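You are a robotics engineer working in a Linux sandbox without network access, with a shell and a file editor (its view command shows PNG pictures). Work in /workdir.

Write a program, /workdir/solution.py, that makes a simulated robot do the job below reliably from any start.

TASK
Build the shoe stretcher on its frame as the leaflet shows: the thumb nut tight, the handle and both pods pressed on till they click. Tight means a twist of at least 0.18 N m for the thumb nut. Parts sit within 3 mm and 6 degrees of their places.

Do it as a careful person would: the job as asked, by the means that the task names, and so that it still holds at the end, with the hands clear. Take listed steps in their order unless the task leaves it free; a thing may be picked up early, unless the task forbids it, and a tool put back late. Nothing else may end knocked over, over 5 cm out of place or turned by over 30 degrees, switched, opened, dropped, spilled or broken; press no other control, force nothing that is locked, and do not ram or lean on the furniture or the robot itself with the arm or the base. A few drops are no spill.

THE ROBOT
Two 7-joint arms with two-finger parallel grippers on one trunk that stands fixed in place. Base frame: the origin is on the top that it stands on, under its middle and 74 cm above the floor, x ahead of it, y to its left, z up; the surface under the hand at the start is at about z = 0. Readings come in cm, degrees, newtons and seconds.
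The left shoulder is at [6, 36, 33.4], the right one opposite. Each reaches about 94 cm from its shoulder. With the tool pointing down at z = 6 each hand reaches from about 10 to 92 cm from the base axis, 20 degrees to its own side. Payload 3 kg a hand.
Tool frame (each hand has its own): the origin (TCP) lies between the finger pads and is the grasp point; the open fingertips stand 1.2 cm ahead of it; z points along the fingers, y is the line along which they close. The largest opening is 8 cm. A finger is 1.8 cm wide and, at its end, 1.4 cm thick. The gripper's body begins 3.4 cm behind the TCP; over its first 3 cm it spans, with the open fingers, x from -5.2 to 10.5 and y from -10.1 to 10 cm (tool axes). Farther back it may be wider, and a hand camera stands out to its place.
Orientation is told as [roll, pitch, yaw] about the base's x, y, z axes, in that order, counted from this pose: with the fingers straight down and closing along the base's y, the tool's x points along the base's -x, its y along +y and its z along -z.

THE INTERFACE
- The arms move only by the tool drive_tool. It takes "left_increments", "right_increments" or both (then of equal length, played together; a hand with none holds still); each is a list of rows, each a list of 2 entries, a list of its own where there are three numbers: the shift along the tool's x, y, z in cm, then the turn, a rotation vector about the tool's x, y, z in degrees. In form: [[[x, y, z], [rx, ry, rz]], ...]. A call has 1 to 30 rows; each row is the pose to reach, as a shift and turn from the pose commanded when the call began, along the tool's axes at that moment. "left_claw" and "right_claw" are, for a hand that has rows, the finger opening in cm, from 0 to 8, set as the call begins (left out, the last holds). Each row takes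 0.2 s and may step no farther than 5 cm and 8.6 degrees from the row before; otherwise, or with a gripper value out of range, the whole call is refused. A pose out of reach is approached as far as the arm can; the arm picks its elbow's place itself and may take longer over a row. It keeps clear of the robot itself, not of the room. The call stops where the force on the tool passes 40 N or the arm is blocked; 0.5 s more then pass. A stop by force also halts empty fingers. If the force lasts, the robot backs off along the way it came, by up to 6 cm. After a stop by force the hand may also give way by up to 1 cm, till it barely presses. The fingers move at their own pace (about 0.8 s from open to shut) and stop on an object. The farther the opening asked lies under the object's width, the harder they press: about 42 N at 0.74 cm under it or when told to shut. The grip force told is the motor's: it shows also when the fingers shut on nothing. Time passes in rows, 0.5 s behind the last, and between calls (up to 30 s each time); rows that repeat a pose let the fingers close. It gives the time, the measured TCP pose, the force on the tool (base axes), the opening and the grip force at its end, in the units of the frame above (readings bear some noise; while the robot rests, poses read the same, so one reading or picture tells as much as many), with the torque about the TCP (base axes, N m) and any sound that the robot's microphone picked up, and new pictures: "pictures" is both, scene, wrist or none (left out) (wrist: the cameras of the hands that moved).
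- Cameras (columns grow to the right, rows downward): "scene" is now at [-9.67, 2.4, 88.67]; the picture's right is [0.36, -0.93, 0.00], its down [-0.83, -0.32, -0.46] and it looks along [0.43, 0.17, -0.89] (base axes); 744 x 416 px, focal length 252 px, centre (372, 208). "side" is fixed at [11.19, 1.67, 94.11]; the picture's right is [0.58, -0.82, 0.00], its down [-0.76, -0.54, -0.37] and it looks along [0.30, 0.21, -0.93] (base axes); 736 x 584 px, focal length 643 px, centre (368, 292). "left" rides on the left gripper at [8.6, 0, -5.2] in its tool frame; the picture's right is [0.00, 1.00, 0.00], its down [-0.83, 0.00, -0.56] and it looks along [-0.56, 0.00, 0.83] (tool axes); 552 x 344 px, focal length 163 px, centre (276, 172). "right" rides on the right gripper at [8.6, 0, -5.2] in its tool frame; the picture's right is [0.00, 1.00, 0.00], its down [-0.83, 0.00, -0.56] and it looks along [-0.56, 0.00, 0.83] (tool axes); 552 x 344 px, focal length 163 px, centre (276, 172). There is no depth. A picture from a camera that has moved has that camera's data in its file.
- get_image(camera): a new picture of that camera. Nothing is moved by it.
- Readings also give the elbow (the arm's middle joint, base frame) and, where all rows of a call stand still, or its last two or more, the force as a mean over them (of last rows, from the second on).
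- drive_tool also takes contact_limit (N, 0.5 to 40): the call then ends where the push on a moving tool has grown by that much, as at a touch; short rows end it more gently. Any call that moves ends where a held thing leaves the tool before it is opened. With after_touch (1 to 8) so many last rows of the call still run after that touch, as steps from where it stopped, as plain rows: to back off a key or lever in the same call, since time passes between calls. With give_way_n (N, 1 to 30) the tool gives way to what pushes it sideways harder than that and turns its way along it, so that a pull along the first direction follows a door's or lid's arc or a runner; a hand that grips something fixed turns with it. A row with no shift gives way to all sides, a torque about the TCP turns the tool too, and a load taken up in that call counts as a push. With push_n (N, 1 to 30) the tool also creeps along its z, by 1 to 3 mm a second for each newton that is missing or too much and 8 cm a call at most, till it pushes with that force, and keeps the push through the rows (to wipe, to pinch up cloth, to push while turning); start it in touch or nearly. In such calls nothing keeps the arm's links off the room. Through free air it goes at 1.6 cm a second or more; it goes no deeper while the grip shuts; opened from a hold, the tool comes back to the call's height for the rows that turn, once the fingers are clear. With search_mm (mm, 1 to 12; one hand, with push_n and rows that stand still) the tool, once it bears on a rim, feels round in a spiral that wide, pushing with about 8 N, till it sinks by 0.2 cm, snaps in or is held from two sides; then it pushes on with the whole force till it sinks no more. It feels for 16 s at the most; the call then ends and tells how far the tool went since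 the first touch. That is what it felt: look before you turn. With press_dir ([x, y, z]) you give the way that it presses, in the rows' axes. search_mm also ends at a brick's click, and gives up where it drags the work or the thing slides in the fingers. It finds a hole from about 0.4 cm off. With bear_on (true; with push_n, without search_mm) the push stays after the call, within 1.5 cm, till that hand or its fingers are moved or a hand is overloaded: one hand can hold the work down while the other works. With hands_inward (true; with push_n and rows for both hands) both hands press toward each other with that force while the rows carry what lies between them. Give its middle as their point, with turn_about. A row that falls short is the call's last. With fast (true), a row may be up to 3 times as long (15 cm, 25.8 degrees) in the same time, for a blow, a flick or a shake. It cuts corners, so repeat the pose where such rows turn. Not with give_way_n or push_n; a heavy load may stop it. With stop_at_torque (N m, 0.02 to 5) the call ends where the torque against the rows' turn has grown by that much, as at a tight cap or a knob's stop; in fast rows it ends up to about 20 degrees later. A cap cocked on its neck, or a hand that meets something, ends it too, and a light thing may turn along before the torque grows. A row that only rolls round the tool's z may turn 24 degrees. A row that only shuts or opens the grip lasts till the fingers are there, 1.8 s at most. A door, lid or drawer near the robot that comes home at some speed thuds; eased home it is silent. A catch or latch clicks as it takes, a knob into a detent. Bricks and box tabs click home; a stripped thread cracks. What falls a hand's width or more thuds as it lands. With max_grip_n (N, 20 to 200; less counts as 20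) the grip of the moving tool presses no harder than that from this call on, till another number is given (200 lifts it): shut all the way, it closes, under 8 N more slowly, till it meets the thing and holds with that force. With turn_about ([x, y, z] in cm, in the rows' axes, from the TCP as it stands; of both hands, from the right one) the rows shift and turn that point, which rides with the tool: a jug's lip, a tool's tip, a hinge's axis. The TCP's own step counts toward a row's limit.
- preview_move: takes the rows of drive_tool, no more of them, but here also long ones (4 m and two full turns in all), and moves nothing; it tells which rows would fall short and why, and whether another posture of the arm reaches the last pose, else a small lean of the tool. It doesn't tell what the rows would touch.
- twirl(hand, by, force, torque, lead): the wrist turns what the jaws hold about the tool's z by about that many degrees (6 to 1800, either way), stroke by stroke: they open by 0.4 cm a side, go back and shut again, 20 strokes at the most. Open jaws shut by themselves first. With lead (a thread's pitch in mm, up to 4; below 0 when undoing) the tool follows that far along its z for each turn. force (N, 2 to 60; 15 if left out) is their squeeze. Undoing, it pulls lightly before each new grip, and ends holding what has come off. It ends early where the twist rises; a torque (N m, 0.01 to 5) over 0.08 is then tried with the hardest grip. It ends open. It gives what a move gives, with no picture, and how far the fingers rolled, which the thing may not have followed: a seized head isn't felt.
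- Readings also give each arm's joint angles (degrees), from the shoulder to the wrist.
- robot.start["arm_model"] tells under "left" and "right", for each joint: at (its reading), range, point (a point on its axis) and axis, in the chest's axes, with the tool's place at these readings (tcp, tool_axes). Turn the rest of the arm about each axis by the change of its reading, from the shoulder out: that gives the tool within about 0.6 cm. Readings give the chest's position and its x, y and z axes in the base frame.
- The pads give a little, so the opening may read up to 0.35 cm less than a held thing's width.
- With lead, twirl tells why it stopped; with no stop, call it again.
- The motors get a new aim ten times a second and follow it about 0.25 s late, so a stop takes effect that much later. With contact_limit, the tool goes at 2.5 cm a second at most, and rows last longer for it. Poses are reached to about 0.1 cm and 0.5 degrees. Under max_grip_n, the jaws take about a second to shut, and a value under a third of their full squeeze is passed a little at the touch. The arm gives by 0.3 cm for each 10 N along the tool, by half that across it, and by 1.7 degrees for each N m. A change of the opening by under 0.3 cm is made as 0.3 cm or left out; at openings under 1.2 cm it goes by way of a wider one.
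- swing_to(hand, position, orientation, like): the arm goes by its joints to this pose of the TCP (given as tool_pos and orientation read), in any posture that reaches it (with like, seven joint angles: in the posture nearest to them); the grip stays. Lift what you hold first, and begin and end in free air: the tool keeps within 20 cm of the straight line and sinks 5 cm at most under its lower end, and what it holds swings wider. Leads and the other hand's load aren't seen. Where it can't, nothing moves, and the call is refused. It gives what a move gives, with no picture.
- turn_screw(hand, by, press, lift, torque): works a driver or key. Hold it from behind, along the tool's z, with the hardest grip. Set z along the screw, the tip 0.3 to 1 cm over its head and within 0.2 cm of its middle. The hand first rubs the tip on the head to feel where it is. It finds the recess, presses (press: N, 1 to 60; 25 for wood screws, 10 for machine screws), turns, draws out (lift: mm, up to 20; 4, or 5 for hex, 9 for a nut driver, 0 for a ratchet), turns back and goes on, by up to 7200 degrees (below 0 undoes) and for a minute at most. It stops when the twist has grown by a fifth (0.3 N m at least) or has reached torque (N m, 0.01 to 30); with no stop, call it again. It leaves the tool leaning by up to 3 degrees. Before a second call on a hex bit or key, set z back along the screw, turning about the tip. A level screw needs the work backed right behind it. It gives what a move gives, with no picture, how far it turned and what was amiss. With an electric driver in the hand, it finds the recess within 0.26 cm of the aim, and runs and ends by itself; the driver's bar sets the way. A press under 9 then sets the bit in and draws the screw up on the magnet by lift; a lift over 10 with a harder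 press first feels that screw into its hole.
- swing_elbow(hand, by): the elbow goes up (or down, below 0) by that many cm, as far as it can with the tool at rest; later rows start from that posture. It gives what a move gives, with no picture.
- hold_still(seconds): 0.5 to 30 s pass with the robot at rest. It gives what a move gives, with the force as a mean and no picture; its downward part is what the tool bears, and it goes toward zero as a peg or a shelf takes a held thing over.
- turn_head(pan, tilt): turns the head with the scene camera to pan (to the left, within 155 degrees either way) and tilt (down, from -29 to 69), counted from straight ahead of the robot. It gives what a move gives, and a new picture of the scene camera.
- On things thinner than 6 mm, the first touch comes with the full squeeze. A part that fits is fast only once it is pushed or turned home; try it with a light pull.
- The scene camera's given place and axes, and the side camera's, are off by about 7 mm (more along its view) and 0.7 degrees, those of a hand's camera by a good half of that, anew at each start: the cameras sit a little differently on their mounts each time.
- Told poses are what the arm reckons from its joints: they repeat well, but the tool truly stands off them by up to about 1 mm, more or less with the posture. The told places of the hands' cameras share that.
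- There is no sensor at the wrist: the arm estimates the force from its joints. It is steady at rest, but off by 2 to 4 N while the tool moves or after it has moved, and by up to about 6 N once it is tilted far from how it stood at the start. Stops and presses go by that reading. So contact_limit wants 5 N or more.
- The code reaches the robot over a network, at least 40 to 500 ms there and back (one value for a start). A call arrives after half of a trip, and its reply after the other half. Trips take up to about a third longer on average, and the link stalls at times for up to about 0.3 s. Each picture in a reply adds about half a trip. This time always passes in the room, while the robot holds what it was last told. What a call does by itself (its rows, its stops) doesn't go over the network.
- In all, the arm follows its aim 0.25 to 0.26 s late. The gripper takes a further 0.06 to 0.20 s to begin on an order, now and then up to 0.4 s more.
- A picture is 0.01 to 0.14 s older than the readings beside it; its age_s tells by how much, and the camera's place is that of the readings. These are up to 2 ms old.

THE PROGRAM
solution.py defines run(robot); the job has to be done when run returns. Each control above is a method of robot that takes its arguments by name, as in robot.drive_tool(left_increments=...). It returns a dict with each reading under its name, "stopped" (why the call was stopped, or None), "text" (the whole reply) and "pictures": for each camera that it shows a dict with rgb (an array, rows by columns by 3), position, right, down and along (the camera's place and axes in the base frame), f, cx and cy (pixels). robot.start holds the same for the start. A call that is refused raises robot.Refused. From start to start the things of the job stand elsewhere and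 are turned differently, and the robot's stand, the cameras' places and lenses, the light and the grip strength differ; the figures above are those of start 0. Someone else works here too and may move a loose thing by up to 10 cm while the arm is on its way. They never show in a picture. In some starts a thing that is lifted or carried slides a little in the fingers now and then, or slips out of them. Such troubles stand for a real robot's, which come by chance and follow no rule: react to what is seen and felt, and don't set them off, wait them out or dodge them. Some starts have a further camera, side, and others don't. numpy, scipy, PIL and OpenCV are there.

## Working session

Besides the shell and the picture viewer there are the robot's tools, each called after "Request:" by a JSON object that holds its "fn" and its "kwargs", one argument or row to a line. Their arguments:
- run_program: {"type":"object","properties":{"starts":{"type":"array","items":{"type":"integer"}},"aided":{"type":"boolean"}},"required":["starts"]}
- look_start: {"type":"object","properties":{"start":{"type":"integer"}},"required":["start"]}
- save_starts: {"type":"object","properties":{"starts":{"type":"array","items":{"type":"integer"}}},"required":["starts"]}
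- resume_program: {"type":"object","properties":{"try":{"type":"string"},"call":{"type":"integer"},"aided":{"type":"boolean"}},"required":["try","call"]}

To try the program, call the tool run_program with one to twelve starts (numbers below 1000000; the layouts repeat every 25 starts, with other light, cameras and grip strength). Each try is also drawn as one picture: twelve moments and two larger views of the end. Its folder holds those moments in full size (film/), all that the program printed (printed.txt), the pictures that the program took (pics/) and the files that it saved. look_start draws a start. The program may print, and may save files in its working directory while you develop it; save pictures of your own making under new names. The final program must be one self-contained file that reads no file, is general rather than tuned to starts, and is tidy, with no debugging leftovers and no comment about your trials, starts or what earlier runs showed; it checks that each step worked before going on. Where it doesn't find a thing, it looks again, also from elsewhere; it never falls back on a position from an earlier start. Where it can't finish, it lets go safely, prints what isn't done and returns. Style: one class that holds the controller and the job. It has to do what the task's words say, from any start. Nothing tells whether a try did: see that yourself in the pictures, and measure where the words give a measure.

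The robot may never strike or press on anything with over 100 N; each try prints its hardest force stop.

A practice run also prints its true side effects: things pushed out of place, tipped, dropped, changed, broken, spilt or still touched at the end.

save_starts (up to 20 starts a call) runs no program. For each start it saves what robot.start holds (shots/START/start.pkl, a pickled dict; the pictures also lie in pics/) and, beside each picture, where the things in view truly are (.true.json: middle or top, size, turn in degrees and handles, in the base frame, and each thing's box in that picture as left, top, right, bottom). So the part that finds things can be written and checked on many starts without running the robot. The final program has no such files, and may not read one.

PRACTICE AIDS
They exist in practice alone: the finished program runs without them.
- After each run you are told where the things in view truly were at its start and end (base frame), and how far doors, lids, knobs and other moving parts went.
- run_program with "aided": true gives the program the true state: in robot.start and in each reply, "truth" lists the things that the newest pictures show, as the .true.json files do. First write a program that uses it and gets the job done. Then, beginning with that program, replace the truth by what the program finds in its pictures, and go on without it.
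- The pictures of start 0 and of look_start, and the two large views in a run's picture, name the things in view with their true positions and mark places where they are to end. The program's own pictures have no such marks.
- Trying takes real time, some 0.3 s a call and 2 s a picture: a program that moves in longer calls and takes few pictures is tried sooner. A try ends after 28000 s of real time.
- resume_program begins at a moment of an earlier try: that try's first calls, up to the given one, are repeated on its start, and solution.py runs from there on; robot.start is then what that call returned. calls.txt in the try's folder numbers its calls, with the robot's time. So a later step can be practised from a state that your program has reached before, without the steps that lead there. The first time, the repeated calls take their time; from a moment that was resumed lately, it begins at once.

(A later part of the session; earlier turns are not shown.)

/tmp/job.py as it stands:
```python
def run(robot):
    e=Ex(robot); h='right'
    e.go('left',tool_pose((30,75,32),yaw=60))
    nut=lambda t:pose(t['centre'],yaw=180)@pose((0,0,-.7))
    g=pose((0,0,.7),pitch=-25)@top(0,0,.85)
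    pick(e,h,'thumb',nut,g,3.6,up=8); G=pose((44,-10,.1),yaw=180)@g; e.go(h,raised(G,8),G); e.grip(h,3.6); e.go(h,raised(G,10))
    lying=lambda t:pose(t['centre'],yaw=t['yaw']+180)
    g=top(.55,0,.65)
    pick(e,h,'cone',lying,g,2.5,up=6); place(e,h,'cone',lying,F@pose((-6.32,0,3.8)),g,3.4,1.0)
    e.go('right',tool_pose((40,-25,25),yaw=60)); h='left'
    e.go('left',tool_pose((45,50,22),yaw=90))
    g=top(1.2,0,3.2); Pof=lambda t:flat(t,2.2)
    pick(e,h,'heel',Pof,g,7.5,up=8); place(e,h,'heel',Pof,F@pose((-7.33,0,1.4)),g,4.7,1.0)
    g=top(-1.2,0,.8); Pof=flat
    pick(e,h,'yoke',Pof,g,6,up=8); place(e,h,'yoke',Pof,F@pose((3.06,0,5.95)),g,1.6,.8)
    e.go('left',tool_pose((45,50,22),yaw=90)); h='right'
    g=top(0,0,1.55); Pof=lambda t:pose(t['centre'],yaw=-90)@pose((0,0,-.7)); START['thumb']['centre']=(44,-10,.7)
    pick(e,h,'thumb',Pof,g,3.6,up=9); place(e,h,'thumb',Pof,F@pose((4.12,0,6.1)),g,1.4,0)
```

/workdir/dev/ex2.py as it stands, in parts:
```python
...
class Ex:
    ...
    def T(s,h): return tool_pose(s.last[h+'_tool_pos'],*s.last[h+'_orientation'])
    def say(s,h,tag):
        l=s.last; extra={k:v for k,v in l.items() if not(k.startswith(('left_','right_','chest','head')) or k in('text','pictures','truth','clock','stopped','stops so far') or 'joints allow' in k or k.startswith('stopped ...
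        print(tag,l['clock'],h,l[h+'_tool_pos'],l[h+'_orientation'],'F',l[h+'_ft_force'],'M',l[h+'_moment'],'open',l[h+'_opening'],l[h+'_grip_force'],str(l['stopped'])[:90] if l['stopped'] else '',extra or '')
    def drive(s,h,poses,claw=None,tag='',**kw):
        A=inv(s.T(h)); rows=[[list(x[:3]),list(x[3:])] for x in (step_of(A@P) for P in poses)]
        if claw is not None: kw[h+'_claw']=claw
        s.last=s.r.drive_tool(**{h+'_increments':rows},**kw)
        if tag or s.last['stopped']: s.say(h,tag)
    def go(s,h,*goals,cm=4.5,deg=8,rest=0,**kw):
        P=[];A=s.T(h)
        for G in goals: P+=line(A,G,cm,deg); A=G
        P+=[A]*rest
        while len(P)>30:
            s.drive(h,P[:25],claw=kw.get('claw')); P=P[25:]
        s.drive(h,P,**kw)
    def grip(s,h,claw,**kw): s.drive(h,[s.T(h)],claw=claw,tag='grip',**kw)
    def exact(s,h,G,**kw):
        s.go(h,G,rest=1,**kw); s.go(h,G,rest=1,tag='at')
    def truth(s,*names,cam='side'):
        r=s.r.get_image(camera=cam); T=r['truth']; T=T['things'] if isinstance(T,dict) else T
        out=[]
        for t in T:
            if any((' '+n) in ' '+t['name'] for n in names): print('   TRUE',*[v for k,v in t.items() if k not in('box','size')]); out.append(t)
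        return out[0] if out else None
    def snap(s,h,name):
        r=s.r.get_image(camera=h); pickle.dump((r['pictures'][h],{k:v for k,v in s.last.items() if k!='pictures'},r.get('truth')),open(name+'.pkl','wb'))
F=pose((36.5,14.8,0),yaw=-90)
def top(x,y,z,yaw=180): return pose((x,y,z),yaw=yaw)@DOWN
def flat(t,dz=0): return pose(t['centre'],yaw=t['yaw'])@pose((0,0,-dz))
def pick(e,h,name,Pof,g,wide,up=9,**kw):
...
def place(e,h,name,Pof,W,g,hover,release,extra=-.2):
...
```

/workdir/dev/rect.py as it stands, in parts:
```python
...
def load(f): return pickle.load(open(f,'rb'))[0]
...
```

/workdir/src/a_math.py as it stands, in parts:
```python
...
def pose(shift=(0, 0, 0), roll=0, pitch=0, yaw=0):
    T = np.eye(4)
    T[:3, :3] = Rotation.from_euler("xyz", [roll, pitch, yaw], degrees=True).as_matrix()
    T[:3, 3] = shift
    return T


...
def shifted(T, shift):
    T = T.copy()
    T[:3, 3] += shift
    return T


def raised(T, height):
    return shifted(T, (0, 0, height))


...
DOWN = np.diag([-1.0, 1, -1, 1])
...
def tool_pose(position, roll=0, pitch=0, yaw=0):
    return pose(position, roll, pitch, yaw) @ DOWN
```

```bash
cd /workdir && cut -c1-200 runs/013_start0/printed.txt | sed -n 8,36p; python - <<'E'
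import pickle,cv2,numpy as np
ims=[pickle.load(open(f'runs/013_start0/{n}.pkl','rb'))[0]['rgb'][::-1,::-1,::-1] for n in ['over_cone','down_cone','done_cone','over_thumb']]
ims=[cv2.resize(i[:,140:420],None,fx=2.7,fy=2.7,interpolation=cv2.INTER_CUBIC)[:800] for i in ims]
cv2.imwrite('pics/v1.png',np.vstack([np.hstack(ims[i:i+2]) for i in (0,2)]))
E
```

```text
   TRUE cone spindle [25.7, 26.8, 2.6] 77.0 90 [1.6, 3.7]
at 94.9 right [25.55, 26.29, 3.21] [0.0, 0.1, 76.7] F [0.5, -1.7, 0.2] M [0.12, 0.22, -0.06] open 2.54 0.0  
grip 96.4 right [25.56, 26.29, 3.22] [0.0, 0.0, 76.8] F [0.7, -1.5, 0.9] M [0.11, 0.23, 0.03] open 0.7 41.7  
lifted 97.8 right [25.68, 26.22, 9.28] [0.0, 0.0, 77.2] F [0.8, -1.1, -0.8] M [-0.02, 0.17, -0.04] open 0.7 42.1  
at 102.0 right [36.58, 20.49, 8.2] [0.0, 0.0, 90.0] F [1.0, -0.7, 0.3] M [-0.08, 0.07, 0.21] open 0.7 41.7  
   TRUE cone spindle [36.6, 21.1, 7.6] 91.0 90 [6.6, 8.6]
at 105.3 right [36.45, 20.49, 7.79] [0.0, -0.1, 88.7] F [2.0, -0.5, 0.6] M [-0.04, 0.34, 0.04] open 0.7 42.3  
down 108.2 right [36.47, 20.59, 5.5] [0.0, 0.0, 89.0] F [1.4, 1.0, -0.1] M [0.0, 0.21, 0.21] open 0.7 42.1 stopped in row 11 (right hand): the force on the tool changed by as much as was asked; the 
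   TRUE cone spindle [36.5, 21.1, 5.0] 88.0 95 [3.3, 6.7]
short by 1.1000000000000005
grip 110.3 right [36.52, 20.59, 5.53] [0.0, 0.0, 89.0] F [1.9, 0.7, 0.8] M [0.0, 0.2, 0.19] open 1.7 0.0  
up 112.1 right [36.43, 20.43, 12.0] [0.0, 0.0, 89.1] F [-0.9, -1.9, 1.5] M [0.02, -0.16, 0.0] open 1.7 0.0  
   TRUE cone spindle [36.5, 21.1, 4.6] 89.0 99 [2.3, 6.8]
   TRUE heel block [48.6, 41.9, 2.2] -63.0 0 [0.0, 4.4]
   TRUE heel block [48.6, 41.9, 2.2] -63.0 0 [0.0, 4.4]
at 128.2 left [49.19, 40.82, 3.13] [0.0, -0.1, 117.1] F [-1.2, 1.1, -1.2] M [0.0, -0.09, 0.14] open 7.51 0.0  
grip 130.1 left [49.19, 40.82, 3.13] [-0.1, -0.1, 117.1] F [-1.2, 1.0, -1.1] M [-0.03, -0.11, 0.08] open 5.37 41.3  
lifted 131.3 left [49.14, 40.81, 11.23] [0.0, -0.1, 117.1] F [-0.5, 0.2, -1.6] M [0.05, -0.07, 0.22] open 5.37 42.0  
at 136.1 left [36.54, 20.93, 9.55] [-0.1, 0.4, 90.4] F [-0.7, 0.3, -1.7] M [-0.02, 0.02, 0.04] open 5.37 41.6  
   TRUE heel block [36.5, 22.2, 8.6] -90.0 0 [6.4, 10.8]
at 139.4 left [36.53, 20.89, 9.23] [-0.2, 0.4, 90.4] F [0.0, 0.2, -1.4] M [-0.03, 0.12, 0.03] open 5.37 41.4  
down 143.3 left [36.56, 20.81, 5.43] [-0.2, 0.4, 90.4] F [-0.2, 0.3, -0.3] M [-0.12, -0.07, 0.16] open 5.37 41.6 stopped in row 15 (left hand): the force on the tool changed by as much as was asked; t
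   TRUE heel block [36.5, 22.1, 4.5] -90.0 2 [2.2, 6.8]
short by 0.879999999999999
grip 145.5 left [36.53, 20.92, 5.43] [-0.2, 0.4, 90.4] F [-0.2, 0.9, -0.8] M [-0.16, 0.0, -0.02] open 6.37 0.1  
up 147.3 left [36.51, 20.79, 12.0] [-0.2, 0.4, 90.4] F [-0.5, 1.0, -1.7] M [-0.03, 0.1, 0.13] open 6.37 0.1  
   TRUE heel block [36.5, 22.1, 4.5] -90.0 2 [2.2, 6.8]
   TRUE yoke plate [48.9, 25.6, 1.8] -88.0 0 [1.6, 1.9]
   TRUE yoke plate [48.9, 25.6, 1.8] -88.0 0 [1.6, 1.9]
```

View /workdir/pics/v1.png

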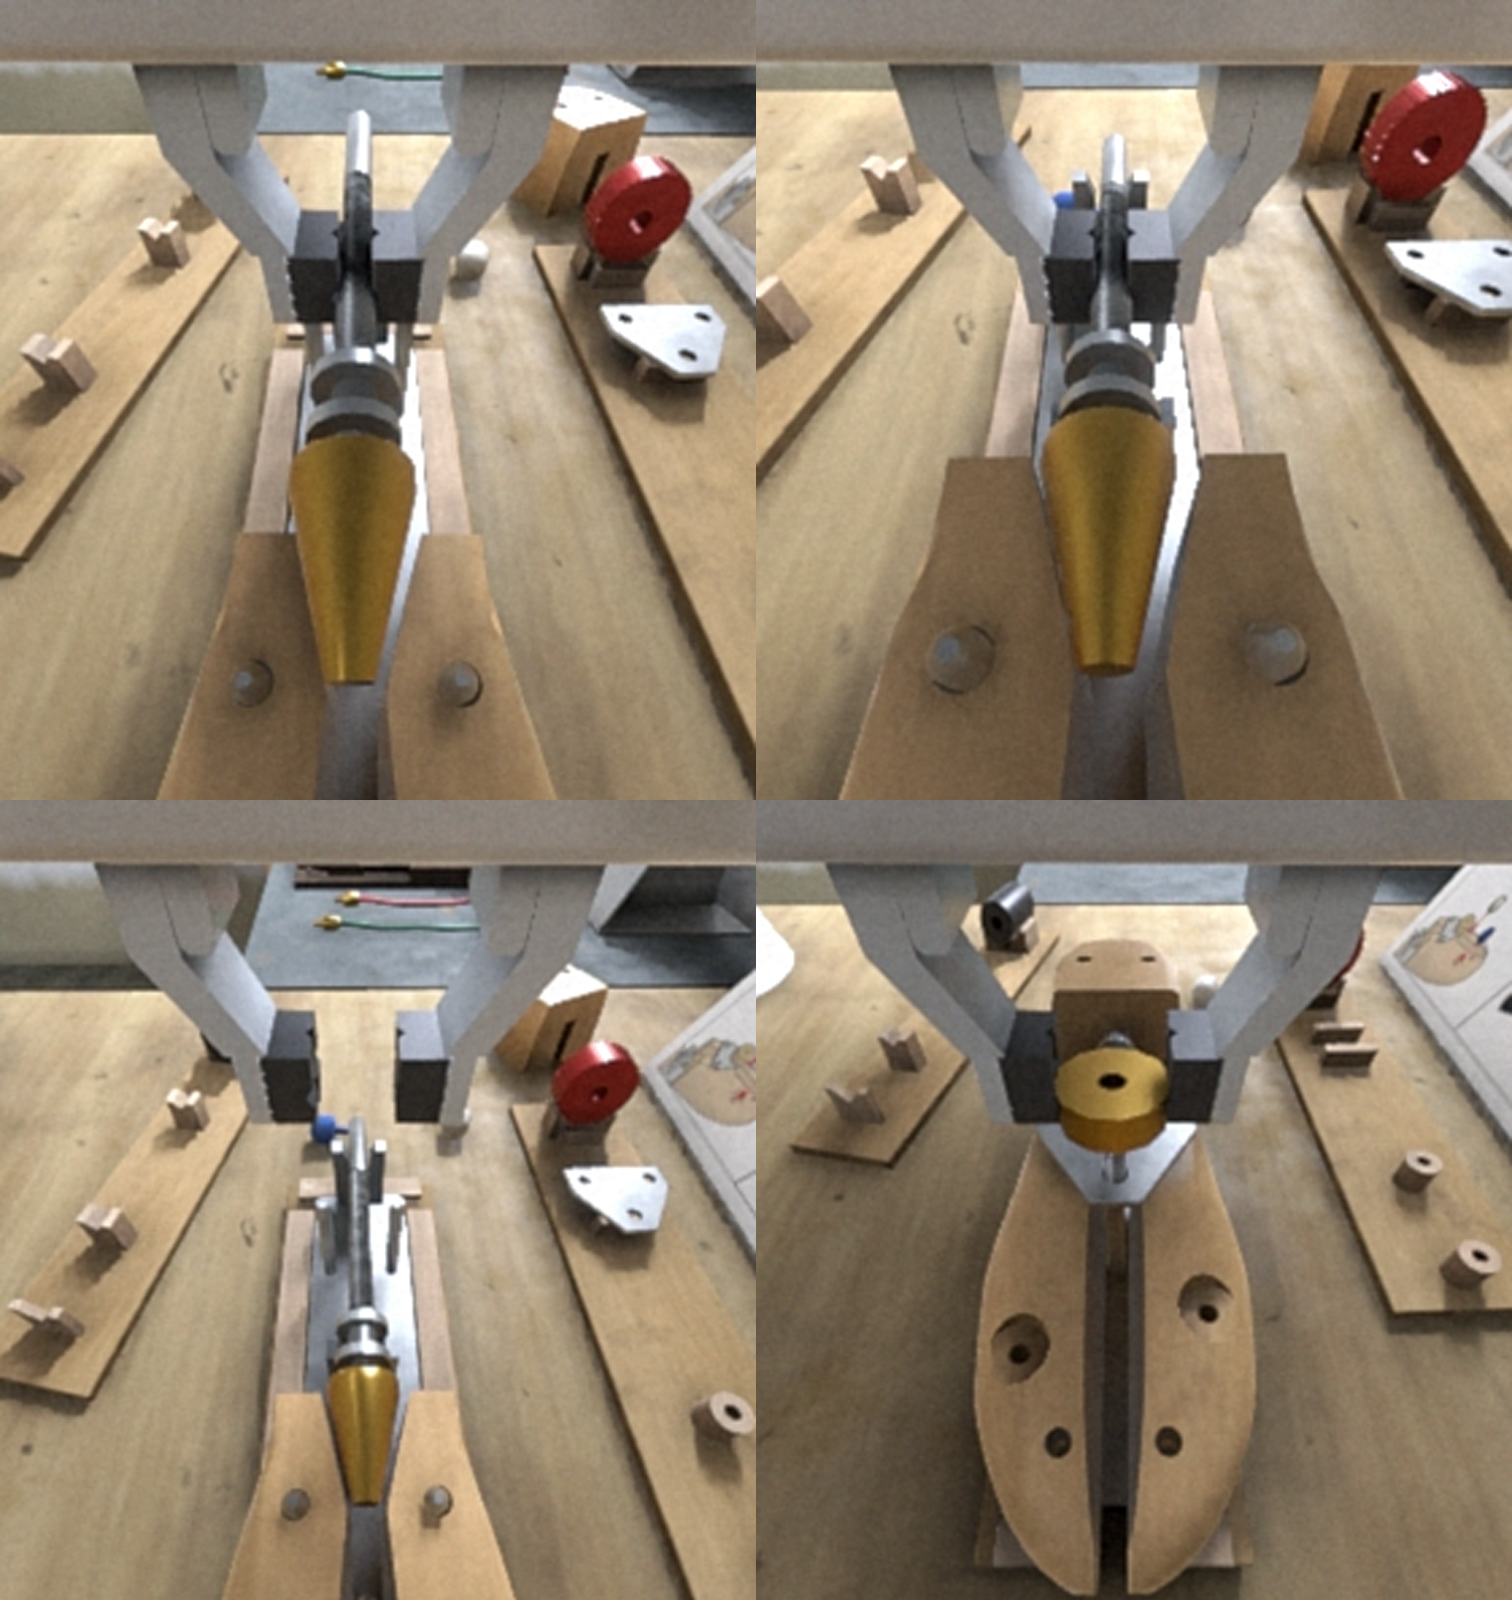

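```bash
cd /workdir && sed -i 's/-6.32,0,3.8/-6.53,0,3.8/' /tmp/job.py && cat >> /tmp/job.py <<'E'
    e.drive(h,[e.T(h)]*5,push_n=5,tag='push')
    for k in range(4):
        e.last=robot.twirl(hand=h,by=720,force=20,torque=.3,lead=1.0); e.say(h,'twirl'); print(e.last['text'][-500:]); e.truth('thumb',cam=h)
E
cat src/a_math.py dev/ex2.py /tmp/job.py > solution.py
```

```text
(no output)
```

Request:
{"fn": "resume_program", "kwargs": {
  "try": "010_start0",
  "call": 56,
  "aided": true
}}

```text
start 0: the program ran to its end; ended at 377 s after 116 calls; force stops 1, the hardest at 40 N; side effects: none; picture: runs/014_start0/film.png
truly, at the start (base frame, cm): left toe half middle [47.7, 0.0, 2.2], turned -60.0 degrees; right toe half middle [25.0, -5.7, 2.2], turned -121.0 degrees; heel block middle [48.6, 41.9, 2.2], turned -63.0 degrees; cone spindle middle [25.7, 26.8, 2.6], turned 77.0 degrees; knurled wheel middle [48.7, 32.0, 3.4], turned 92.0 degrees; yoke plate middle [48.9, 25.6, 1.8], turned -88.0 degrees; thumb nut middle [42.0, 12.6, 0.7], turned -20.0 degrees; stretcher handle middle [28.7, 40.2, 2.6], turned 77.0 degrees; white bunion pod middle [42.1, 32.7, 0.8], turned -110.0 degrees; blue bunion pod middle [34.9, 31.9, 0.8], turned 176.0 degrees; leaflet middle [64.6, 17.0, 13.3], turned -90.0 degrees; green strap middle [43.5, 61.5, 0.4]; green strap end middle [53.3, 61.6, 0.6], turned -90.0 degrees; green strap end middle [33.7, 61.6, 0.6], turned -90.0 degrees; stretcher frame middle [36.5, 14.8, 4.0], turned -90.0 degrees; fittings board middle [49.0, 22.0, 1.0], turned -88.0 degrees
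truly, at the end (base frame, cm): left toe half middle [38.8, 8.3, 3.6], turned -90.0 degrees; right toe half middle [34.3, 8.3, 3.6], turned -90.0 degrees; heel block middle [36.6, 22.0, 4.4], turned -90.0 degrees; cone spindle middle [36.5, 21.2, 1.8], turned 91.0 degrees; knurled wheel middle [48.7, 32.0, 3.4], turned 152.0 degrees; yoke plate middle [44.9, 25.1, 0.6], turned -80.0 degrees; thumb nut middle [36.5, 10.5, 6.8], turned -28.0 degrees; stretcher handle middle [28.7, 40.2, 2.6], turned 78.0 degrees; white bunion pod middle [42.1, 32.7, 0.8], turned -110.0 degrees; blue bunion pod middle [34.9, 31.9, 0.8], turned 176.0 degrees; stretcher frame middle [36.6, 14.7, 4.0], turned -90.0 degrees; fittings board middle [49.0, 22.0, 1.0], turned -88.0 degrees; spindle rest middle [26.4, 30.3, 1.2], turned -103.0 degrees; green strap middle [43.5, 61.5, 0.4]; green strap end middle [53.3, 61.6, 0.6], turned -90.0 degrees; green strap end middle [33.7, 61.6, 0.6], turned -90.0 degrees
7.2, 126.2, -7.0, 27.5, -28.4]
right_elbow: [19.0, -19.42, 58.39]
chest position: [-0.0, 0.01, 33.39]
chest axes: [[1.0, 0.0, 0.0], [0.0, 1.0, 0.0], [0.0, 0.0, 1.0]]
head pan, tilt: [20.8, 62.4]
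stops so far: 1, the hardest at 40 N
fingers rolled: 720.0
strokes: 6
   TRUE thumb nut [36.5, 10.6, 7.2] -22.0 0 [6.5, 7.9]
twirl 310.2 right [36.56, 10.48, 7.88] [-0.7, -1.2, 89.5] F [-0.2, -0.4, -0.8] M [0.01, -0.16, 0.09] open 3.75 0.1  {'fingers rolled': 720.0, 'strokes': 6}
10.48, 7.88]
right_orientation: [-0.7, -1.2, 89.5]
right_ft_force: [-0.2, -0.4, -0.8]
right_mean force: [-0.25, -0.33, -0.64]
right_moment: [0.01, -0.16, 0.09]
right_opening: 3.75
right_grip_force: 0.1
right_joint angles: [48.2, 25.7, 7.8, 126.5, -7.3, 26.8, -27.8]
right_elbow: [19.21, -19.51, 58.31]
chest position: [-0.0, 0.01, 33.39]
chest axes: [[1.0, 0.0, 0.0], [0.0, 1.0, 0.0], [0.0, 0.0, 1.0]]
head pan, tilt: [20.8, 62.4]
stops so far: 1, the hardest at 40 N
fingers rolled: 720.0
strokes: 6
   TRUE thumb nut [36.6, 10.5, 7.0] -23.0 0 [6.3, 7.7]
twirl 363.3 right [36.54, 10.47, 7.74] [-0.8, -1.2, 88.9] F [1.3, -1.2, 1.3] M [-0.01, 0.08, 0.17] open 3.75 0.0  {'fingers rolled': 720.0, 'strokes': 6}
6.54, 10.47, 7.74]
right_orientation: [-0.8, -1.2, 88.9]
right_ft_force: [1.3, -1.2, 1.3]
right_mean force: [1.21, -1.22, 1.27]
right_moment: [-0.01, 0.08, 0.17]
right_opening: 3.75
right_grip_force: 0.0
right_joint angles: [48.0, 25.9, 8.1, 126.5, -7.9, 26.6, -26.6]
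right_elbow: [19.28, -19.5, 58.3]
chest position: [-0.0, 0.01, 33.39]
chest axes: [[1.0, 0.0, 0.0], [0.0, 1.0, 0.0], [0.0, 0.0, 1.0]]
head pan, tilt: [20.8, 62.4]
stops so far: 1, the hardest at 40 N
fingers rolled: 720.0
strokes: 6
   TRUE thumb nut [36.5, 10.5, 6.8] -23.0 0 [6.1, 7.5]
twirl 376.6 right [36.54, 10.47, 7.72] [-0.6, -1.2, 79.6] F [0.4, 0.4, -0.4] M [-0.14, 0.03, 0.05] open 3.7 0.1 the twist at the wrist rose to the torque asked for {'fingers rolled': 2.0, 'strokes': 2}
ght_ft_force: [0.4, 0.4, -0.4]
right_mean force: [0.28, 0.45, -0.42]
right_moment: [-0.14, 0.03, 0.05]
right_opening: 3.7
right_grip_force: 0.1
right_joint angles: [49.5, 25.9, 6.6, 126.4, -6.6, 26.7, -18.2]
right_elbow: [19.0, -19.31, 58.32]
chest position: [-0.0, 0.01, 33.39]
chest axes: [[1.0, 0.0, 0.0], [0.0, 1.0, 0.0], [0.0, 0.0, 1.0]]
head pan, tilt: [20.8, 62.4]
stops so far: 1, the hardest at 40 N
fingers rolled: 2.0
strokes: 2
stopped: the twist at the wrist rose to the torque asked for
   TRUE thumb nut [36.5, 10.5, 6.8] -28.0 0 [6.1, 7.5]
```

```bash
cd /workdir && grep -E "^(at|grip|lift|down|up|short|push|twirl|   TRUE| [0-9])" runs/014_start0/printed.txt | cut -c1-190 | sed -n 8,62p; python - <<'E'
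import pickle,cv2,numpy as np
ims=[pickle.load(open(f'runs/014_start0/{n}.pkl','rb'))[0]['rgb'][::-1,::-1,::-1] for n in ['over_cone','down_cone','done_cone']]
ims=[cv2.resize(i[:,180:380],None,fx=2.5,fy=2.5,interpolation=cv2.INTER_CUBIC)[:800] for i in ims]
cv2.imwrite('pics/v1.png',np.hstack(ims))
E
```

```text
   TRUE cone spindle [25.7, 26.8, 2.6] 77.0 90 [1.6, 3.7]
at 93.3 right [25.53, 26.27, 3.21] [0.0, 0.1, 76.8] F [-0.1, -0.2, 2.4] M [-0.24, 0.1, 0.05] open 2.54 0.0  
grip 94.7 right [25.52, 26.27, 3.21] [0.0, 0.1, 76.9] F [-0.6, -0.3, 2.7] M [-0.23, 0.07, 0.09] open 0.7 41.4  
lifted 96.2 right [25.62, 26.21, 9.33] [-0.1, 0.0, 77.2] F [1.4, -0.3, -1.4] M [-0.09, 0.25, -0.08] open 0.7 42.4  
at 100.4 right [36.48, 20.8, 8.15] [-0.1, 0.2, 90.1] F [2.9, -1.3, -0.5] M [0.07, 0.27, 0.21] open 0.7 42.3  
   TRUE cone spindle [36.5, 21.4, 7.6] 179.0 90 [6.6, 8.6]
at 105.9 right [35.92, 21.35, 7.76] [-0.2, 0.3, 0.9] F [1.6, -0.3, -1.0] M [-0.03, 0.23, 0.05] open 0.7 41.7  
down 107.9 right [35.9, 21.34, 6.85] [-0.2, 0.3, 0.9] F [0.7, -1.6, 0.6] M [0.15, 0.25, 0.16] open 0.7 42.0 stopped in row 6 (right hand): the force on the tool changed by as much as was ask
   TRUE cone spindle [36.4, 21.3, 6.3] 85.0 90 [5.2, 7.3]
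short by 2.499999999999999
grip 110.0 right [35.9, 21.34, 6.86] [-0.2, 0.3, 0.9] F [0.4, -0.9, 1.6] M [0.13, 0.23, 0.12] open 1.7 0.0  
up 111.6 right [35.88, 21.34, 12.01] [-0.2, 0.3, 0.9] F [0.6, -0.9, 0.8] M [0.06, 0.24, -0.05] open 1.7 0.1  
   TRUE cone spindle [36.4, 21.4, 1.8] 91.0 90 [0.7, 2.9]
   TRUE heel block [48.6, 41.9, 2.2] -63.0 0 [0.0, 4.4]
   TRUE heel block [48.6, 41.9, 2.2] -63.0 0 [0.0, 4.4]
at 126.9 left [49.15, 40.82, 3.26] [0.1, 0.2, 117.1] F [-0.6, 1.3, -1.5] M [-0.13, 0.02, -0.09] open 7.51 0.1  
grip 128.8 left [49.16, 40.82, 3.26] [0.0, 0.2, 117.1] F [-0.7, 1.4, -1.4] M [-0.09, 0.01, -0.09] open 5.37 41.9  
lifted 130.1 left [49.1, 40.79, 11.1] [-0.1, 0.0, 117.1] F [-0.9, 0.9, -2.4] M [-0.08, -0.09, 0.09] open 5.37 42.0  
at 134.8 left [36.56, 20.95, 9.58] [0.3, 0.1, 90.2] F [-0.7, 0.9, -1.4] M [0.04, 0.06, 0.01] open 5.37 42.0  
   TRUE heel block [36.5, 22.3, 8.5] -90.0 0 [6.3, 10.7]
at 138.1 left [36.5, 20.83, 9.42] [0.3, 0.1, 90.2] F [-0.2, 1.2, -2.2] M [-0.18, 0.05, 0.03] open 5.37 42.3  
down 142.1 left [36.61, 20.77, 5.47] [0.2, 0.0, 90.2] F [-0.1, 1.5, -1.2] M [-0.09, 0.0, 0.14] open 5.37 41.8 stopped in row 15 (left hand): the force on the tool changed by as much as was a
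   TRUE heel block [36.5, 22.1, 4.4] -90.0 0 [2.2, 6.6]
short by 0.79
grip 144.2 left [36.61, 20.77, 5.46] [0.2, 0.0, 90.2] F [-0.3, 1.5, -1.2] M [-0.09, 0.02, 0.15] open 6.37 0.1  
up 146.0 left [36.51, 20.84, 11.96] [0.3, 0.0, 90.2] F [-0.2, 1.2, -1.8] M [-0.25, 0.05, 0.16] open 6.37 0.1  
   TRUE heel block [36.5, 22.1, 4.4] -90.0 1 [2.1, 6.6]
   TRUE yoke plate [48.9, 25.6, 1.8] -88.0 0 [1.6, 1.9]
   TRUE yoke plate [48.9, 25.6, 1.8] -88.0 0 [1.6, 1.9]
 153.5 left [48.81, 26.86, 2.99] [0.1, 0.2, 92.2] F [-1.8, 0.3, -0.6] M [0.17, -0.17, 0.07] open 5.97 0.0 stopped in row 2 (left hand): the force on the tool passed its limit at 40 N (the re
at 154.7 left [48.9, 26.75, 2.73] [-0.3, 0.3, 92.2] F [-2.7, 1.9, 1.6] M [-0.19, -0.31, 0.0] open 5.97 0.1  
grip 156.4 left [48.9, 26.78, 2.73] [-0.1, 0.0, 92.0] F [-1.7, 0.1, 2.5] M [-0.25, -0.27, -0.11] open 4.51 41.9  
lifted 157.6 left [48.83, 26.81, 10.44] [0.3, 0.0, 92.1] F [-0.4, 1.4, -1.9] M [-0.12, -0.01, 0.03] open 4.51 41.8  
 159.0 left [42.26, 19.5, 13.07] [-0.3, -0.5, 90.8] F [0.2, 0.9, -1.1] M [-0.16, 0.13, 0.2] open 1.84 0.0 stopped in row 4 (left hand): the held thing left the tool; the commanded pose is no
at 164.6 left [36.46, 12.99, 8.64] [0.0, 0.2, 89.9] F [0.2, 1.1, -1.2] M [-0.07, 0.06, 0.05] open 0.0 30.2  
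   TRUE yoke plate [44.9, 25.1, 0.6] -80.0 10 [0.0, 1.2]
at 168.4 left [26.07, 1.31, 15.52] [0.0, 0.2, 79.8] F [0.4, 0.6, -0.8] M [0.0, 0.12, -0.01] open 0.0 30.2  
down 170.5 left [26.08, 1.28, 13.89] [0.0, 0.2, 79.8] F [-0.2, 1.0, 0.2] M [0.04, -0.08, 0.05] open 0.0 30.9  
   TRUE yoke plate [44.9, 25.1, 0.6] -80.0 10 [0.0, 1.2]
short by -0.10000000000000142
grip 173.1 left [26.07, 1.28, 13.89] [0.0, 0.2, 79.8] F [-0.2, 0.9, 0.1] M [0.06, -0.08, 0.05] open 0.81 0.1  
up 174.4 left [26.08, 1.22, 11.95] [0.0, 0.2, 79.8] F [-0.7, 0.2, 0.2] M [0.07, 0.11, 0.11] open 0.81 0.1  
   TRUE yoke plate [44.9, 25.1, 0.6] -80.0 10 [0.0, 1.2]
   TRUE thumb nut [43.9, -10.1, 0.7] -22.0 0 [0.0, 1.4]
   TRUE thumb nut [49.2, -9.3, 0.7] -22.0 0 [0.0, 1.4]
   TRUE thumb nut [49.2, -9.3, 0.7] -22.0 0 [0.0, 1.4]
at 189.4 right [49.17, -9.35, 1.53] [0.3, 0.0, 90.0] F [0.5, 0.3, 1.8] M [-0.1, 0.18, 0.1] open 3.59 0.1  
grip 190.6 right [49.25, -9.33, 1.53] [0.3, 0.0, 89.9] F [0.7, 0.1, 0.8] M [-0.08, 0.12, 0.01] open 2.32 41.8  
lifted 192.0 right [49.08, -9.31, 10.55] [0.1, -0.1, 90.4] F [0.3, -1.4, -1.1] M [-0.04, 0.12, 0.06] open 2.32 42.0  
at 196.6 right [36.53, 10.7, 9.33] [-0.1, 0.1, 89.9] F [3.2, -1.6, -0.2] M [0.19, 0.45, 0.27] open 2.32 41.8  
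   TRUE thumb nut [36.5, 10.7, 8.5] -23.0 1 [7.8, 9.2]
at 200.0 right [36.52, 10.7, 9.01] [-0.1, 0.1, 89.9] F [2.2, -0.9, 0.0] M [0.04, 0.32, 0.22] open 2.32 42.3  
down 202.0 right [36.58, 10.65, 8.21] [0.3, 0.1, 89.9] F [-0.5, 0.8, 2.0] M [-0.07, 0.03, 0.14] open 2.32 41.9 stopped in row 6 (right hand): the force on the tool changed by as much as was 
   TRUE thumb nut [36.6, 10.6, 7.4] -23.0 0 [6.7, 8.1]
short by 0.580000000000001
```

View /workdir/pics/v1.png

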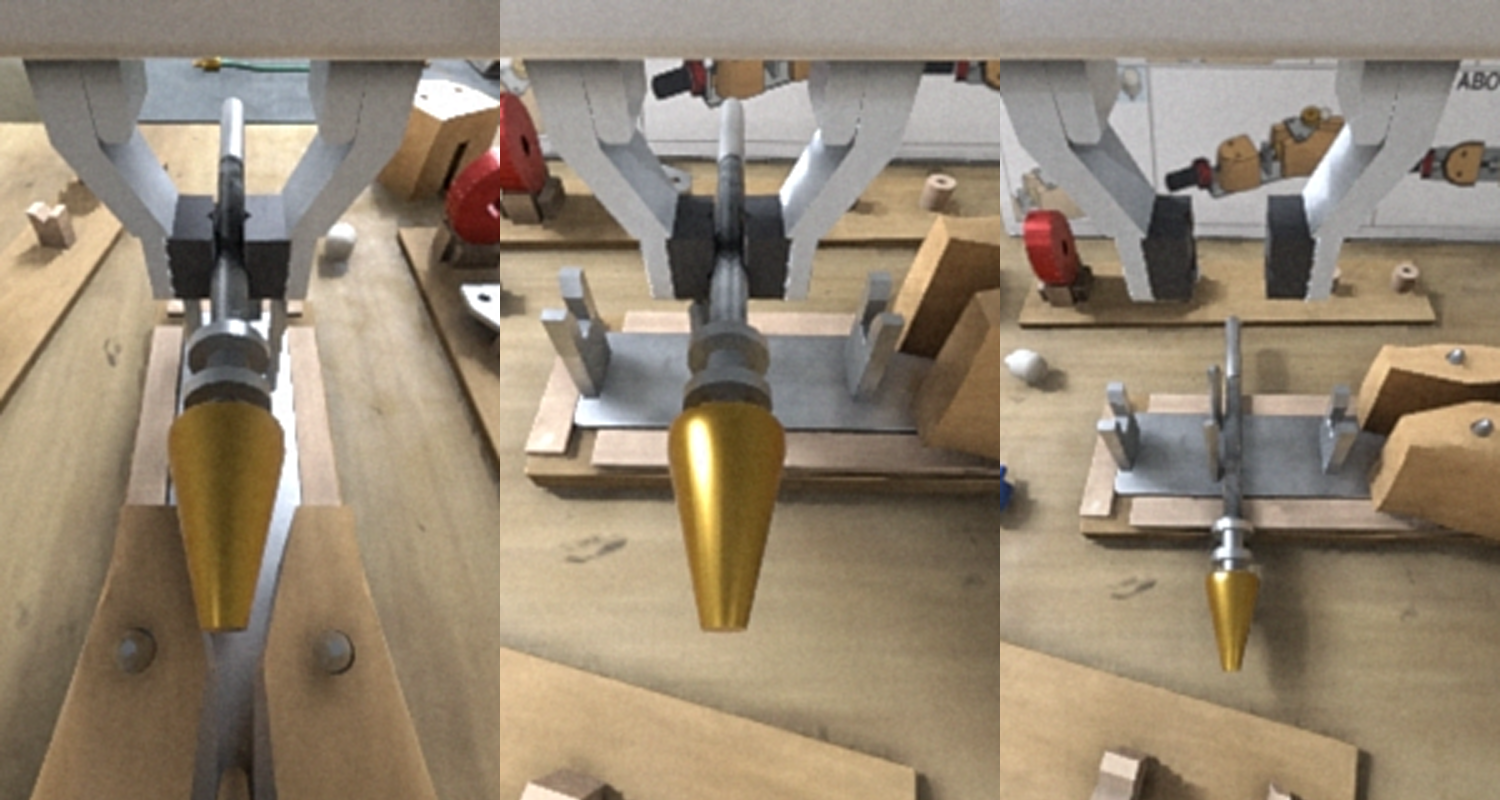

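```bash
cd /workdir
cat > /tmp/job.py <<'E'
def run(robot):
    e=Ex(robot); h='right'
    e.go('left',tool_pose((30,75,32),yaw=60))
    lying=lambda t:pose(t['centre'],yaw=e.last[h+'_orientation'][2]+180 if t['centre'][2]>4 else -103)
    g=top(.55,0,.65)
    pick(e,h,'cone',lying,g,2.5,up=6); place(e,h,'cone',lying,F@pose((-6.53,0,3.8)),g,3.4,1.0)
    e.go('right',tool_pose((40,-25,25),yaw=60)); h='left'
    e.go('left',tool_pose((45,50,22),yaw=90))
    g=top(1.2,0,3.2); Pof=lambda t:flat(t,2.2)
    pick(e,h,'heel',Pof,g,7.5,up=8); place(e,h,'heel',Pof,F@pose((-7.33,0,1.4)),g,4.7,1.0)
    lying=lambda t:pose(t['centre'],yaw=e.last[h+'_orientation'][2]+180 if t['centre'][0]<40 else -88)
    g=top(0,0,.5)
    pick(e,h,'wheel',lying,g,5.2,up=6)
    W=F@pose((-16.5,0,3.8)); e.go(h,raised(W@g,6)); e.exact(h,W@g); e.snap(h,'over_wheel')
    Q=W@inv(lying(e.truth('wheel','cone',cam=h) and e.truth('wheel',cam=h)))@e.T(h); e.exact(h,Q); e.truth('wheel',cam=h)
    e.go(h,shifted(Q,(0,-4.15,0)),cm=.3,contact_limit=8,tag='slide'); e.truth('wheel','cone',cam=h); e.snap(h,'on_wheel')
    e.grip(h,5); e.go(h,raised(e.T(h),7)); e.truth('wheel','cone',cam=h); e.snap(h,'done_wheel')
E
cat src/a_math.py dev/ex2.py /tmp/job.py > solution.py
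```

```text
(no output)
```

Request:
{"fn": "resume_program", "kwargs": {
  "try": "010_start0",
  "call": 56,
  "aided": true
}}

```text
start 0: the program ran to its end; ended at 157 s after 74 calls; force stops 0; side effects: none; picture: runs/015_start0/film.png
truly, at the start (base frame, cm): left toe half middle [47.7, 0.0, 2.2], turned -60.0 degrees; right toe half middle [25.0, -5.7, 2.2], turned -121.0 degrees; heel block middle [48.6, 41.9, 2.2], turned -63.0 degrees; cone spindle middle [25.7, 26.8, 2.6], turned 77.0 degrees; knurled wheel middle [48.7, 32.0, 3.4], turned 92.0 degrees; yoke plate middle [48.9, 25.6, 1.8], turned -88.0 degrees; thumb nut middle [42.0, 12.6, 0.7], turned -20.0 degrees; stretcher handle middle [28.7, 40.2, 2.6], turned 77.0 degrees; white bunion pod middle [42.1, 32.7, 0.8], turned -110.0 degrees; blue bunion pod middle [34.9, 31.9, 0.8], turned 176.0 degrees; leaflet middle [64.6, 17.0, 13.3], turned -90.0 degrees; green strap middle [43.5, 61.5, 0.4]; green strap end middle [53.3, 61.6, 0.6], turned -90.0 degrees; green strap end middle [33.7, 61.6, 0.6], turned -90.0 degrees; stretcher frame middle [36.5, 14.8, 4.0], turned -90.0 degrees; fittings board middle [49.0, 22.0, 1.0], turned -88.0 degrees
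truly, at the end (base frame, cm): left toe half middle [38.9, 8.4, 3.6], turned -91.0 degrees; right toe half middle [34.3, 8.5, 3.6], turned -90.0 degrees; heel block middle [36.5, 22.1, 3.6], turned -90.0 degrees; cone spindle middle [36.5, 21.3, 3.8], turned 1.0 degrees; knurled wheel middle [36.5, 27.2, 3.7], turned 8.0 degrees; yoke plate middle [48.9, 25.6, 1.8], turned -88.0 degrees; thumb nut middle [42.0, 12.6, 0.7], turned -20.0 degrees; stretcher handle middle [28.7, 40.2, 2.6], turned 77.0 degrees; white bunion pod middle [42.1, 32.7, 0.8], turned -110.0 degrees; blue bunion pod middle [34.9, 31.9, 0.8], turned 176.0 degrees; stretcher frame middle [36.5, 14.8, 4.0], turned -90.0 degrees; spindle rest middle [26.5, 30.3, 1.2], turned -103.0 degrees; fittings board middle [49.0, 22.0, 1.0], turned -88.0 degrees; pale lift middle [36.4, -18.0, 0.4], turned -95.0 degrees; rubber top piece middle [45.0, -18.0, 0.4], turned -80.0 degrees; wooden caul middle [46.2, -38.0, 1.8], turned -90.0 degrees
2] M [0.0, -0.06, 0.04] open 7.51 0.0  
grip 111.1 left [49.12, 40.87, 3.21] [0.4, 0.0, 116.8] F [-0.9, 0.7, -1.2] M [-0.01, 0.06, 0.0] open 5.37 42.2  
lifted 112.3 left [49.16, 40.81, 11.19] [-0.1, 0.0, 117.1] F [0.1, 0.8, -1.1] M [-0.13, 0.02, 0.07] open 5.37 42.2  
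at 117.0 left [36.5, 20.98, 9.6] [-0.1, -0.1, 89.9] F [-1.1, 1.3, -0.5] M [-0.19, -0.22, 0.21] open 5.37 42.0  
   TRUE heel block [36.4, 22.2, 8.6] -90.0 0 [6.3, 10.8]
at 120.3 left [36.65, 20.9, 9.35] [-0.1, -0.1, 89.9] F [-1.2, 1.5, -1.1] M [-0.27, -0.22, 0.23] open 5.37 42.4  
down 124.8 left [36.6, 20.88, 4.63] [-0.1, -0.1, 89.9] F [-1.5, 0.3, 3.6] M [0.12, 0.11, 0.2] open 5.37 42.3 stopped in row 17 (left hand): the force on the tool changed by as much as was asked; the  
   TRUE heel block [36.5, 22.1, 3.6] -90.0 0 [1.4, 5.8]
short by 0.03000000000000025
grip 126.9 left [36.54, 20.98, 4.63] [-0.1, -0.1, 89.9] F [-0.3, 0.5, 0.5] M [0.12, 0.19, 0.22] open 6.37 0.0  
up 128.8 left [36.58, 20.94, 12.03] [-0.1, 0.0, 89.9] F [-1.3, 2.1, -1.1] M [-0.13, -0.13, -0.01] open 6.37 0.0  
   TRUE heel block [36.5, 22.1, 3.6] -90.0 0 [1.4, 5.8]
   TRUE knurled wheel [48.7, 32.0, 3.4] 92.0 90 [1.5, 5.3]
   TRUE knurled wheel [48.7, 32.0, 3.4] 92.0 90 [1.5, 5.3]
at 137.3 left [48.78, 32.03, 3.99] [0.2, -0.1, 92.1] F [-1.1, 0.6, -1.6] M [0.01, -0.08, 0.14] open 5.16 0.0  
grip 139.2 left [48.78, 32.04, 3.97] [0.2, -0.1, 92.1] F [-0.9, 0.5, -1.6] M [0.02, -0.09, 0.14] open 3.67 42.3  
lifted 140.4 left [48.62, 31.96, 9.87] [-0.1, 0.1, 92.1] F [-0.5, 0.7, -1.6] M [-0.02, 0.04, 0.06] open 3.67 41.8  
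at 144.5 left [36.51, 31.34, 4.27] [0.0, -0.2, 89.9] F [-0.5, 0.9, -1.0] M [-0.07, -0.08, 0.17] open 3.67 42.3  
   TRUE cone spindle [36.6, 21.3, 3.8] 0.0 90 [2.7, 4.9]
   TRUE knurled wheel [36.5, 31.3, 3.7] -176.0 90 [1.8, 5.7]
   TRUE knurled wheel [36.5, 31.3, 3.7] -176.0 90 [1.8, 5.7]
at 148.4 left [36.53, 31.3, 4.43] [0.0, -0.2, 89.9] F [-0.8, 1.7, -1.7] M [-0.15, -0.02, -0.02] open 3.67 41.7  
   TRUE knurled wheel [36.5, 31.3, 3.9] -177.0 90 [2.0, 5.8]
slide 152.4 left [36.5, 27.22, 4.39] [0.0, -0.2, 89.9] F [1.0, 1.5, -2.8] M [-0.19, 0.18, 0.1] open 3.67 42.2  
   TRUE cone spindle [36.5, 21.3, 3.8] 0.0 90 [2.6, 5.0]
   TRUE knurled wheel [36.4, 27.2, 3.9] -177.0 90 [1.9, 5.8]
grip 154.5 left [36.5, 27.24, 4.39] [0.0, -0.2, 89.9] F [0.9, 1.4, -2.3] M [-0.19, 0.17, 0.1] open 4.97 0.1  
   TRUE cone spindle [36.5, 21.3, 3.8] 1.0 90 [2.6, 4.9]
   TRUE knurled wheel [36.5, 27.2, 3.7] 8.0 90 [1.7, 5.7]
```

```bash
cd /workdir && tail -1 runs/015_start0/calls.txt; cat > /tmp/job.py <<'E'
def run(robot):
    e=Ex(robot); h='right'
    e.go('left',tool_pose((45,50,22),yaw=90),tool_pose((30,75,32),yaw=60))
    lying=lambda t:pose(t['centre'],yaw=70)
    g=pose((-1.15,0,.66),pitch=-10)@DOWN
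    pick(e,h,'white',lying,g,3,up=9)
    e.snap(h,'pod_held'); t=e.truth('white',cam=h)
    W=F@pose((7.33,2.5,4.12+.27),pitch=90); Q=W@g
    e.last=robot.swing_to(hand=h,position=list(Q[:3,3]+[0,-3,12]),orientation=[0,-80,90],like=[40,20,-30,140,60,110,-100]); e.say(h,'swing'); print(e.last[h+'_joint angles'])
    e.exact(h,raised(Q,3)); e.snap(h,'pod_over'); t=e.truth('white','left toe',cam=h); t=e.truth('white',cam=h)
    Q=shifted(e.T(h),W[:3,3]-t['centre'])
    e.exact(h,raised(Q,1.4)); e.truth('white',cam=h); e.snap(h,'pod_over2')
    e.go(h,Q,cm=.15,contact_limit=6,tag='down'); print('short',e.T(h)[2,3]-Q[2,3]); e.truth('white',cam=h); e.snap(h,'pod_down')
    e.grip(h,2.6); e.truth('white',cam=h); e.go(h,raised(e.T(h),3)); e.truth('white',cam=h); e.snap(h,'pod_left')
    e.grip(h,0); G=shifted(Q,(0,-.1,0)); e.go(h,raised(G,3)); e.go(h,raised(G,.7),cm=.15,contact_limit=30,tag='press'); e.truth('white',cam=h); e.go(h,raised(G,5)); e.snap(h,'pod_done'); e.truth('white',cam=h)
E
cat src/a_math.py dev/ex2.py /tmp/job.py > solution.py
```

```text
130 156.5 s get_image
```

Request:
{"fn": "resume_program", "kwargs": {
  "try": "015_start0",
  "call": 130,
  "aided": true
}}

```text
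start 0: the program crashed; ended at 188 s after 25 calls; force stops 1, the hardest at 40 N; side effects: none; picture: runs/016_start0/film.png
truly, at the start (base frame, cm): left toe half middle [47.7, 0.0, 2.2], turned -60.0 degrees; right toe half middle [25.0, -5.7, 2.2], turned -121.0 degrees; heel block middle [48.6, 41.9, 2.2], turned -63.0 degrees; cone spindle middle [25.7, 26.8, 2.6], turned 77.0 degrees; knurled wheel middle [48.7, 32.0, 3.4], turned 92.0 degrees; yoke plate middle [48.9, 25.6, 1.8], turned -88.0 degrees; thumb nut middle [42.0, 12.6, 0.7], turned -20.0 degrees; stretcher handle middle [28.7, 40.2, 2.6], turned 77.0 degrees; white bunion pod middle [42.1, 32.7, 0.8], turned -110.0 degrees; blue bunion pod middle [34.9, 31.9, 0.8], turned 176.0 degrees; leaflet middle [64.6, 17.0, 13.3], turned -90.0 degrees; green strap middle [43.5, 61.5, 0.4]; green strap end middle [53.3, 61.6, 0.6], turned -90.0 degrees; green strap end middle [33.7, 61.6, 0.6], turned -90.0 degrees; stretcher frame middle [36.5, 14.8, 4.0], turned -90.0 degrees; fittings board middle [49.0, 22.0, 1.0], turned -88.0 degrees
truly, at the end (base frame, cm): left toe half middle [38.9, 8.4, 3.6], turned -91.0 degrees; right toe half middle [34.3, 8.5, 3.6], turned -90.0 degrees; heel block middle [36.6, 22.1, 3.6], turned -90.0 degrees; cone spindle middle [36.6, 21.3, 3.8], turned 0.0 degrees; knurled wheel middle [48.7, 32.0, 3.4], turned 92.0 degrees; yoke plate middle [48.9, 25.6, 1.8], turned -88.0 degrees; thumb nut middle [42.0, 12.6, 0.7], turned -20.0 degrees; stretcher handle middle [28.7, 40.2, 2.6], turned 77.0 degrees; white bunion pod middle [43.4, 38.3, 0.8], turned -158.0 degrees; blue bunion pod middle [34.9, 31.9, 0.8], turned 176.0 degrees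; stretcher frame middle [36.5, 14.8, 4.0], turned -90.0 degrees; fittings board middle [49.0, 22.0, 1.0], turned -88.0 degrees; pale lift middle [36.4, -18.0, 0.4], turned -95.0 degrees; rubber top piece middle [45.0, -18.0, 0.4], turned -80.0 degrees; dark lift middle [27.5, -17.9, 0.4], turned -83.0 degrees; leaflet middle [64.6, 17.0, 13.3], turned -90.0 degrees
e force on the tool passed its limit at 40 N (the reading 
at 168.1 right [41.76, 31.6, 2.25] [0.1, -7.9, 70.0] F [1.1, -5.5, 15.1] M [-1.25, 0.82, 0.1] open 3.0 0.1  
grip 170.0 right [41.91, 31.73, 2.74] [-0.3, -10.3, 69.9] F [-0.9, -1.1, 4.0] M [-0.12, 0.06, -0.03] open 0.0 32.1 stopped in row 1 (right hand): the held thing left the tool; the commanded pose is now the 
lifted 171.2 right [41.72, 31.54, 10.32] [0.1, -10.2, 69.9] F [0.9, -1.1, -0.7] M [0.05, 0.24, 0.2] open 0.0 32.6  
   TRUE white bunion pod [42.5, 32.7, 0.8] -20.0 90 [-0.3, 1.9]
swing 177.0 right [38.94, 3.79, 17.54] [-0.4, -79.9, 90.3] F [1.1, 1.3, 1.2] M [-0.5, 0.19, 0.74] open 0.0 32.4  
[46.7, 13.4, -11.9, 146.1, 120.8, 70.8, -160.6]
at 181.1 right [39.0, 5.05, 13.89] [-79.6, -16.1, 177.2] F [1.4, -0.6, 3.0] M [-0.59, 0.19, 0.72] open 0.0 32.0  {'right hand out of reach, approached as far as the arm can': "row 1 (row 1: the arm would meet the robot's body; short by 0.4 cm and 8.0 degrees)"}
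   TRUE left toe half [38.9, 8.4, 3.6] -91.0 0 [1.4, 5.8]
   TRUE white bunion pod [43.4, 38.3, 0.8] -158.0 90 [-0.2, 1.8]
   TRUE white bunion pod [43.4, 38.3, 0.8] -158.0 90 [-0.2, 1.8]
at 184.7 right [38.83, 3.85, 14.04] [-79.6, -16.1, 177.2] F [2.4, 1.0, 0.5] M [-0.36, 0.15, 0.83] open 0.0 32.5  {'right hand out of reach, approached as far as the arm can': "row 1 (row 1: the arm would meet the robot's body; short by 4.3 cm and 0.0 degrees)"}
   TRUE white bunion pod [43.4, 38.3, 0.8] -158.0 90 [-0.2, 1.8]
Traceback (most recent call last):
  File "solution.py", line 149, in run
    e.go(h,Q,cm=.15,contact_limit=6,tag='down'); print('short',e.T(h)[2,3]-Q[2,3]); e.truth('white',cam=h); e.snap(h,'pod_down')
    ~~~~^^^^^^^^^^^^^^^^^^^^^^^^^^^^^^^^^^^^^^^
  File "solution.py", line 101, in go
    s.drive(h,P[:25],claw=kw.get('claw')); P=P[25:]
    ~~~~~~~^^^^^^^^^^^^^^^^^^^^^^^^^^^^^^
  File "solution.py", line 94, in drive
    s.last=s.r.drive_tool(**{h+'_increments':rows},**kw)
           ~~~~~~~~~~~~~~^^^^^^^^^^^^^^^^^^^^^^^^^^^^^^^
Refused: row 1 steps farther than a row can; nothing moved
```

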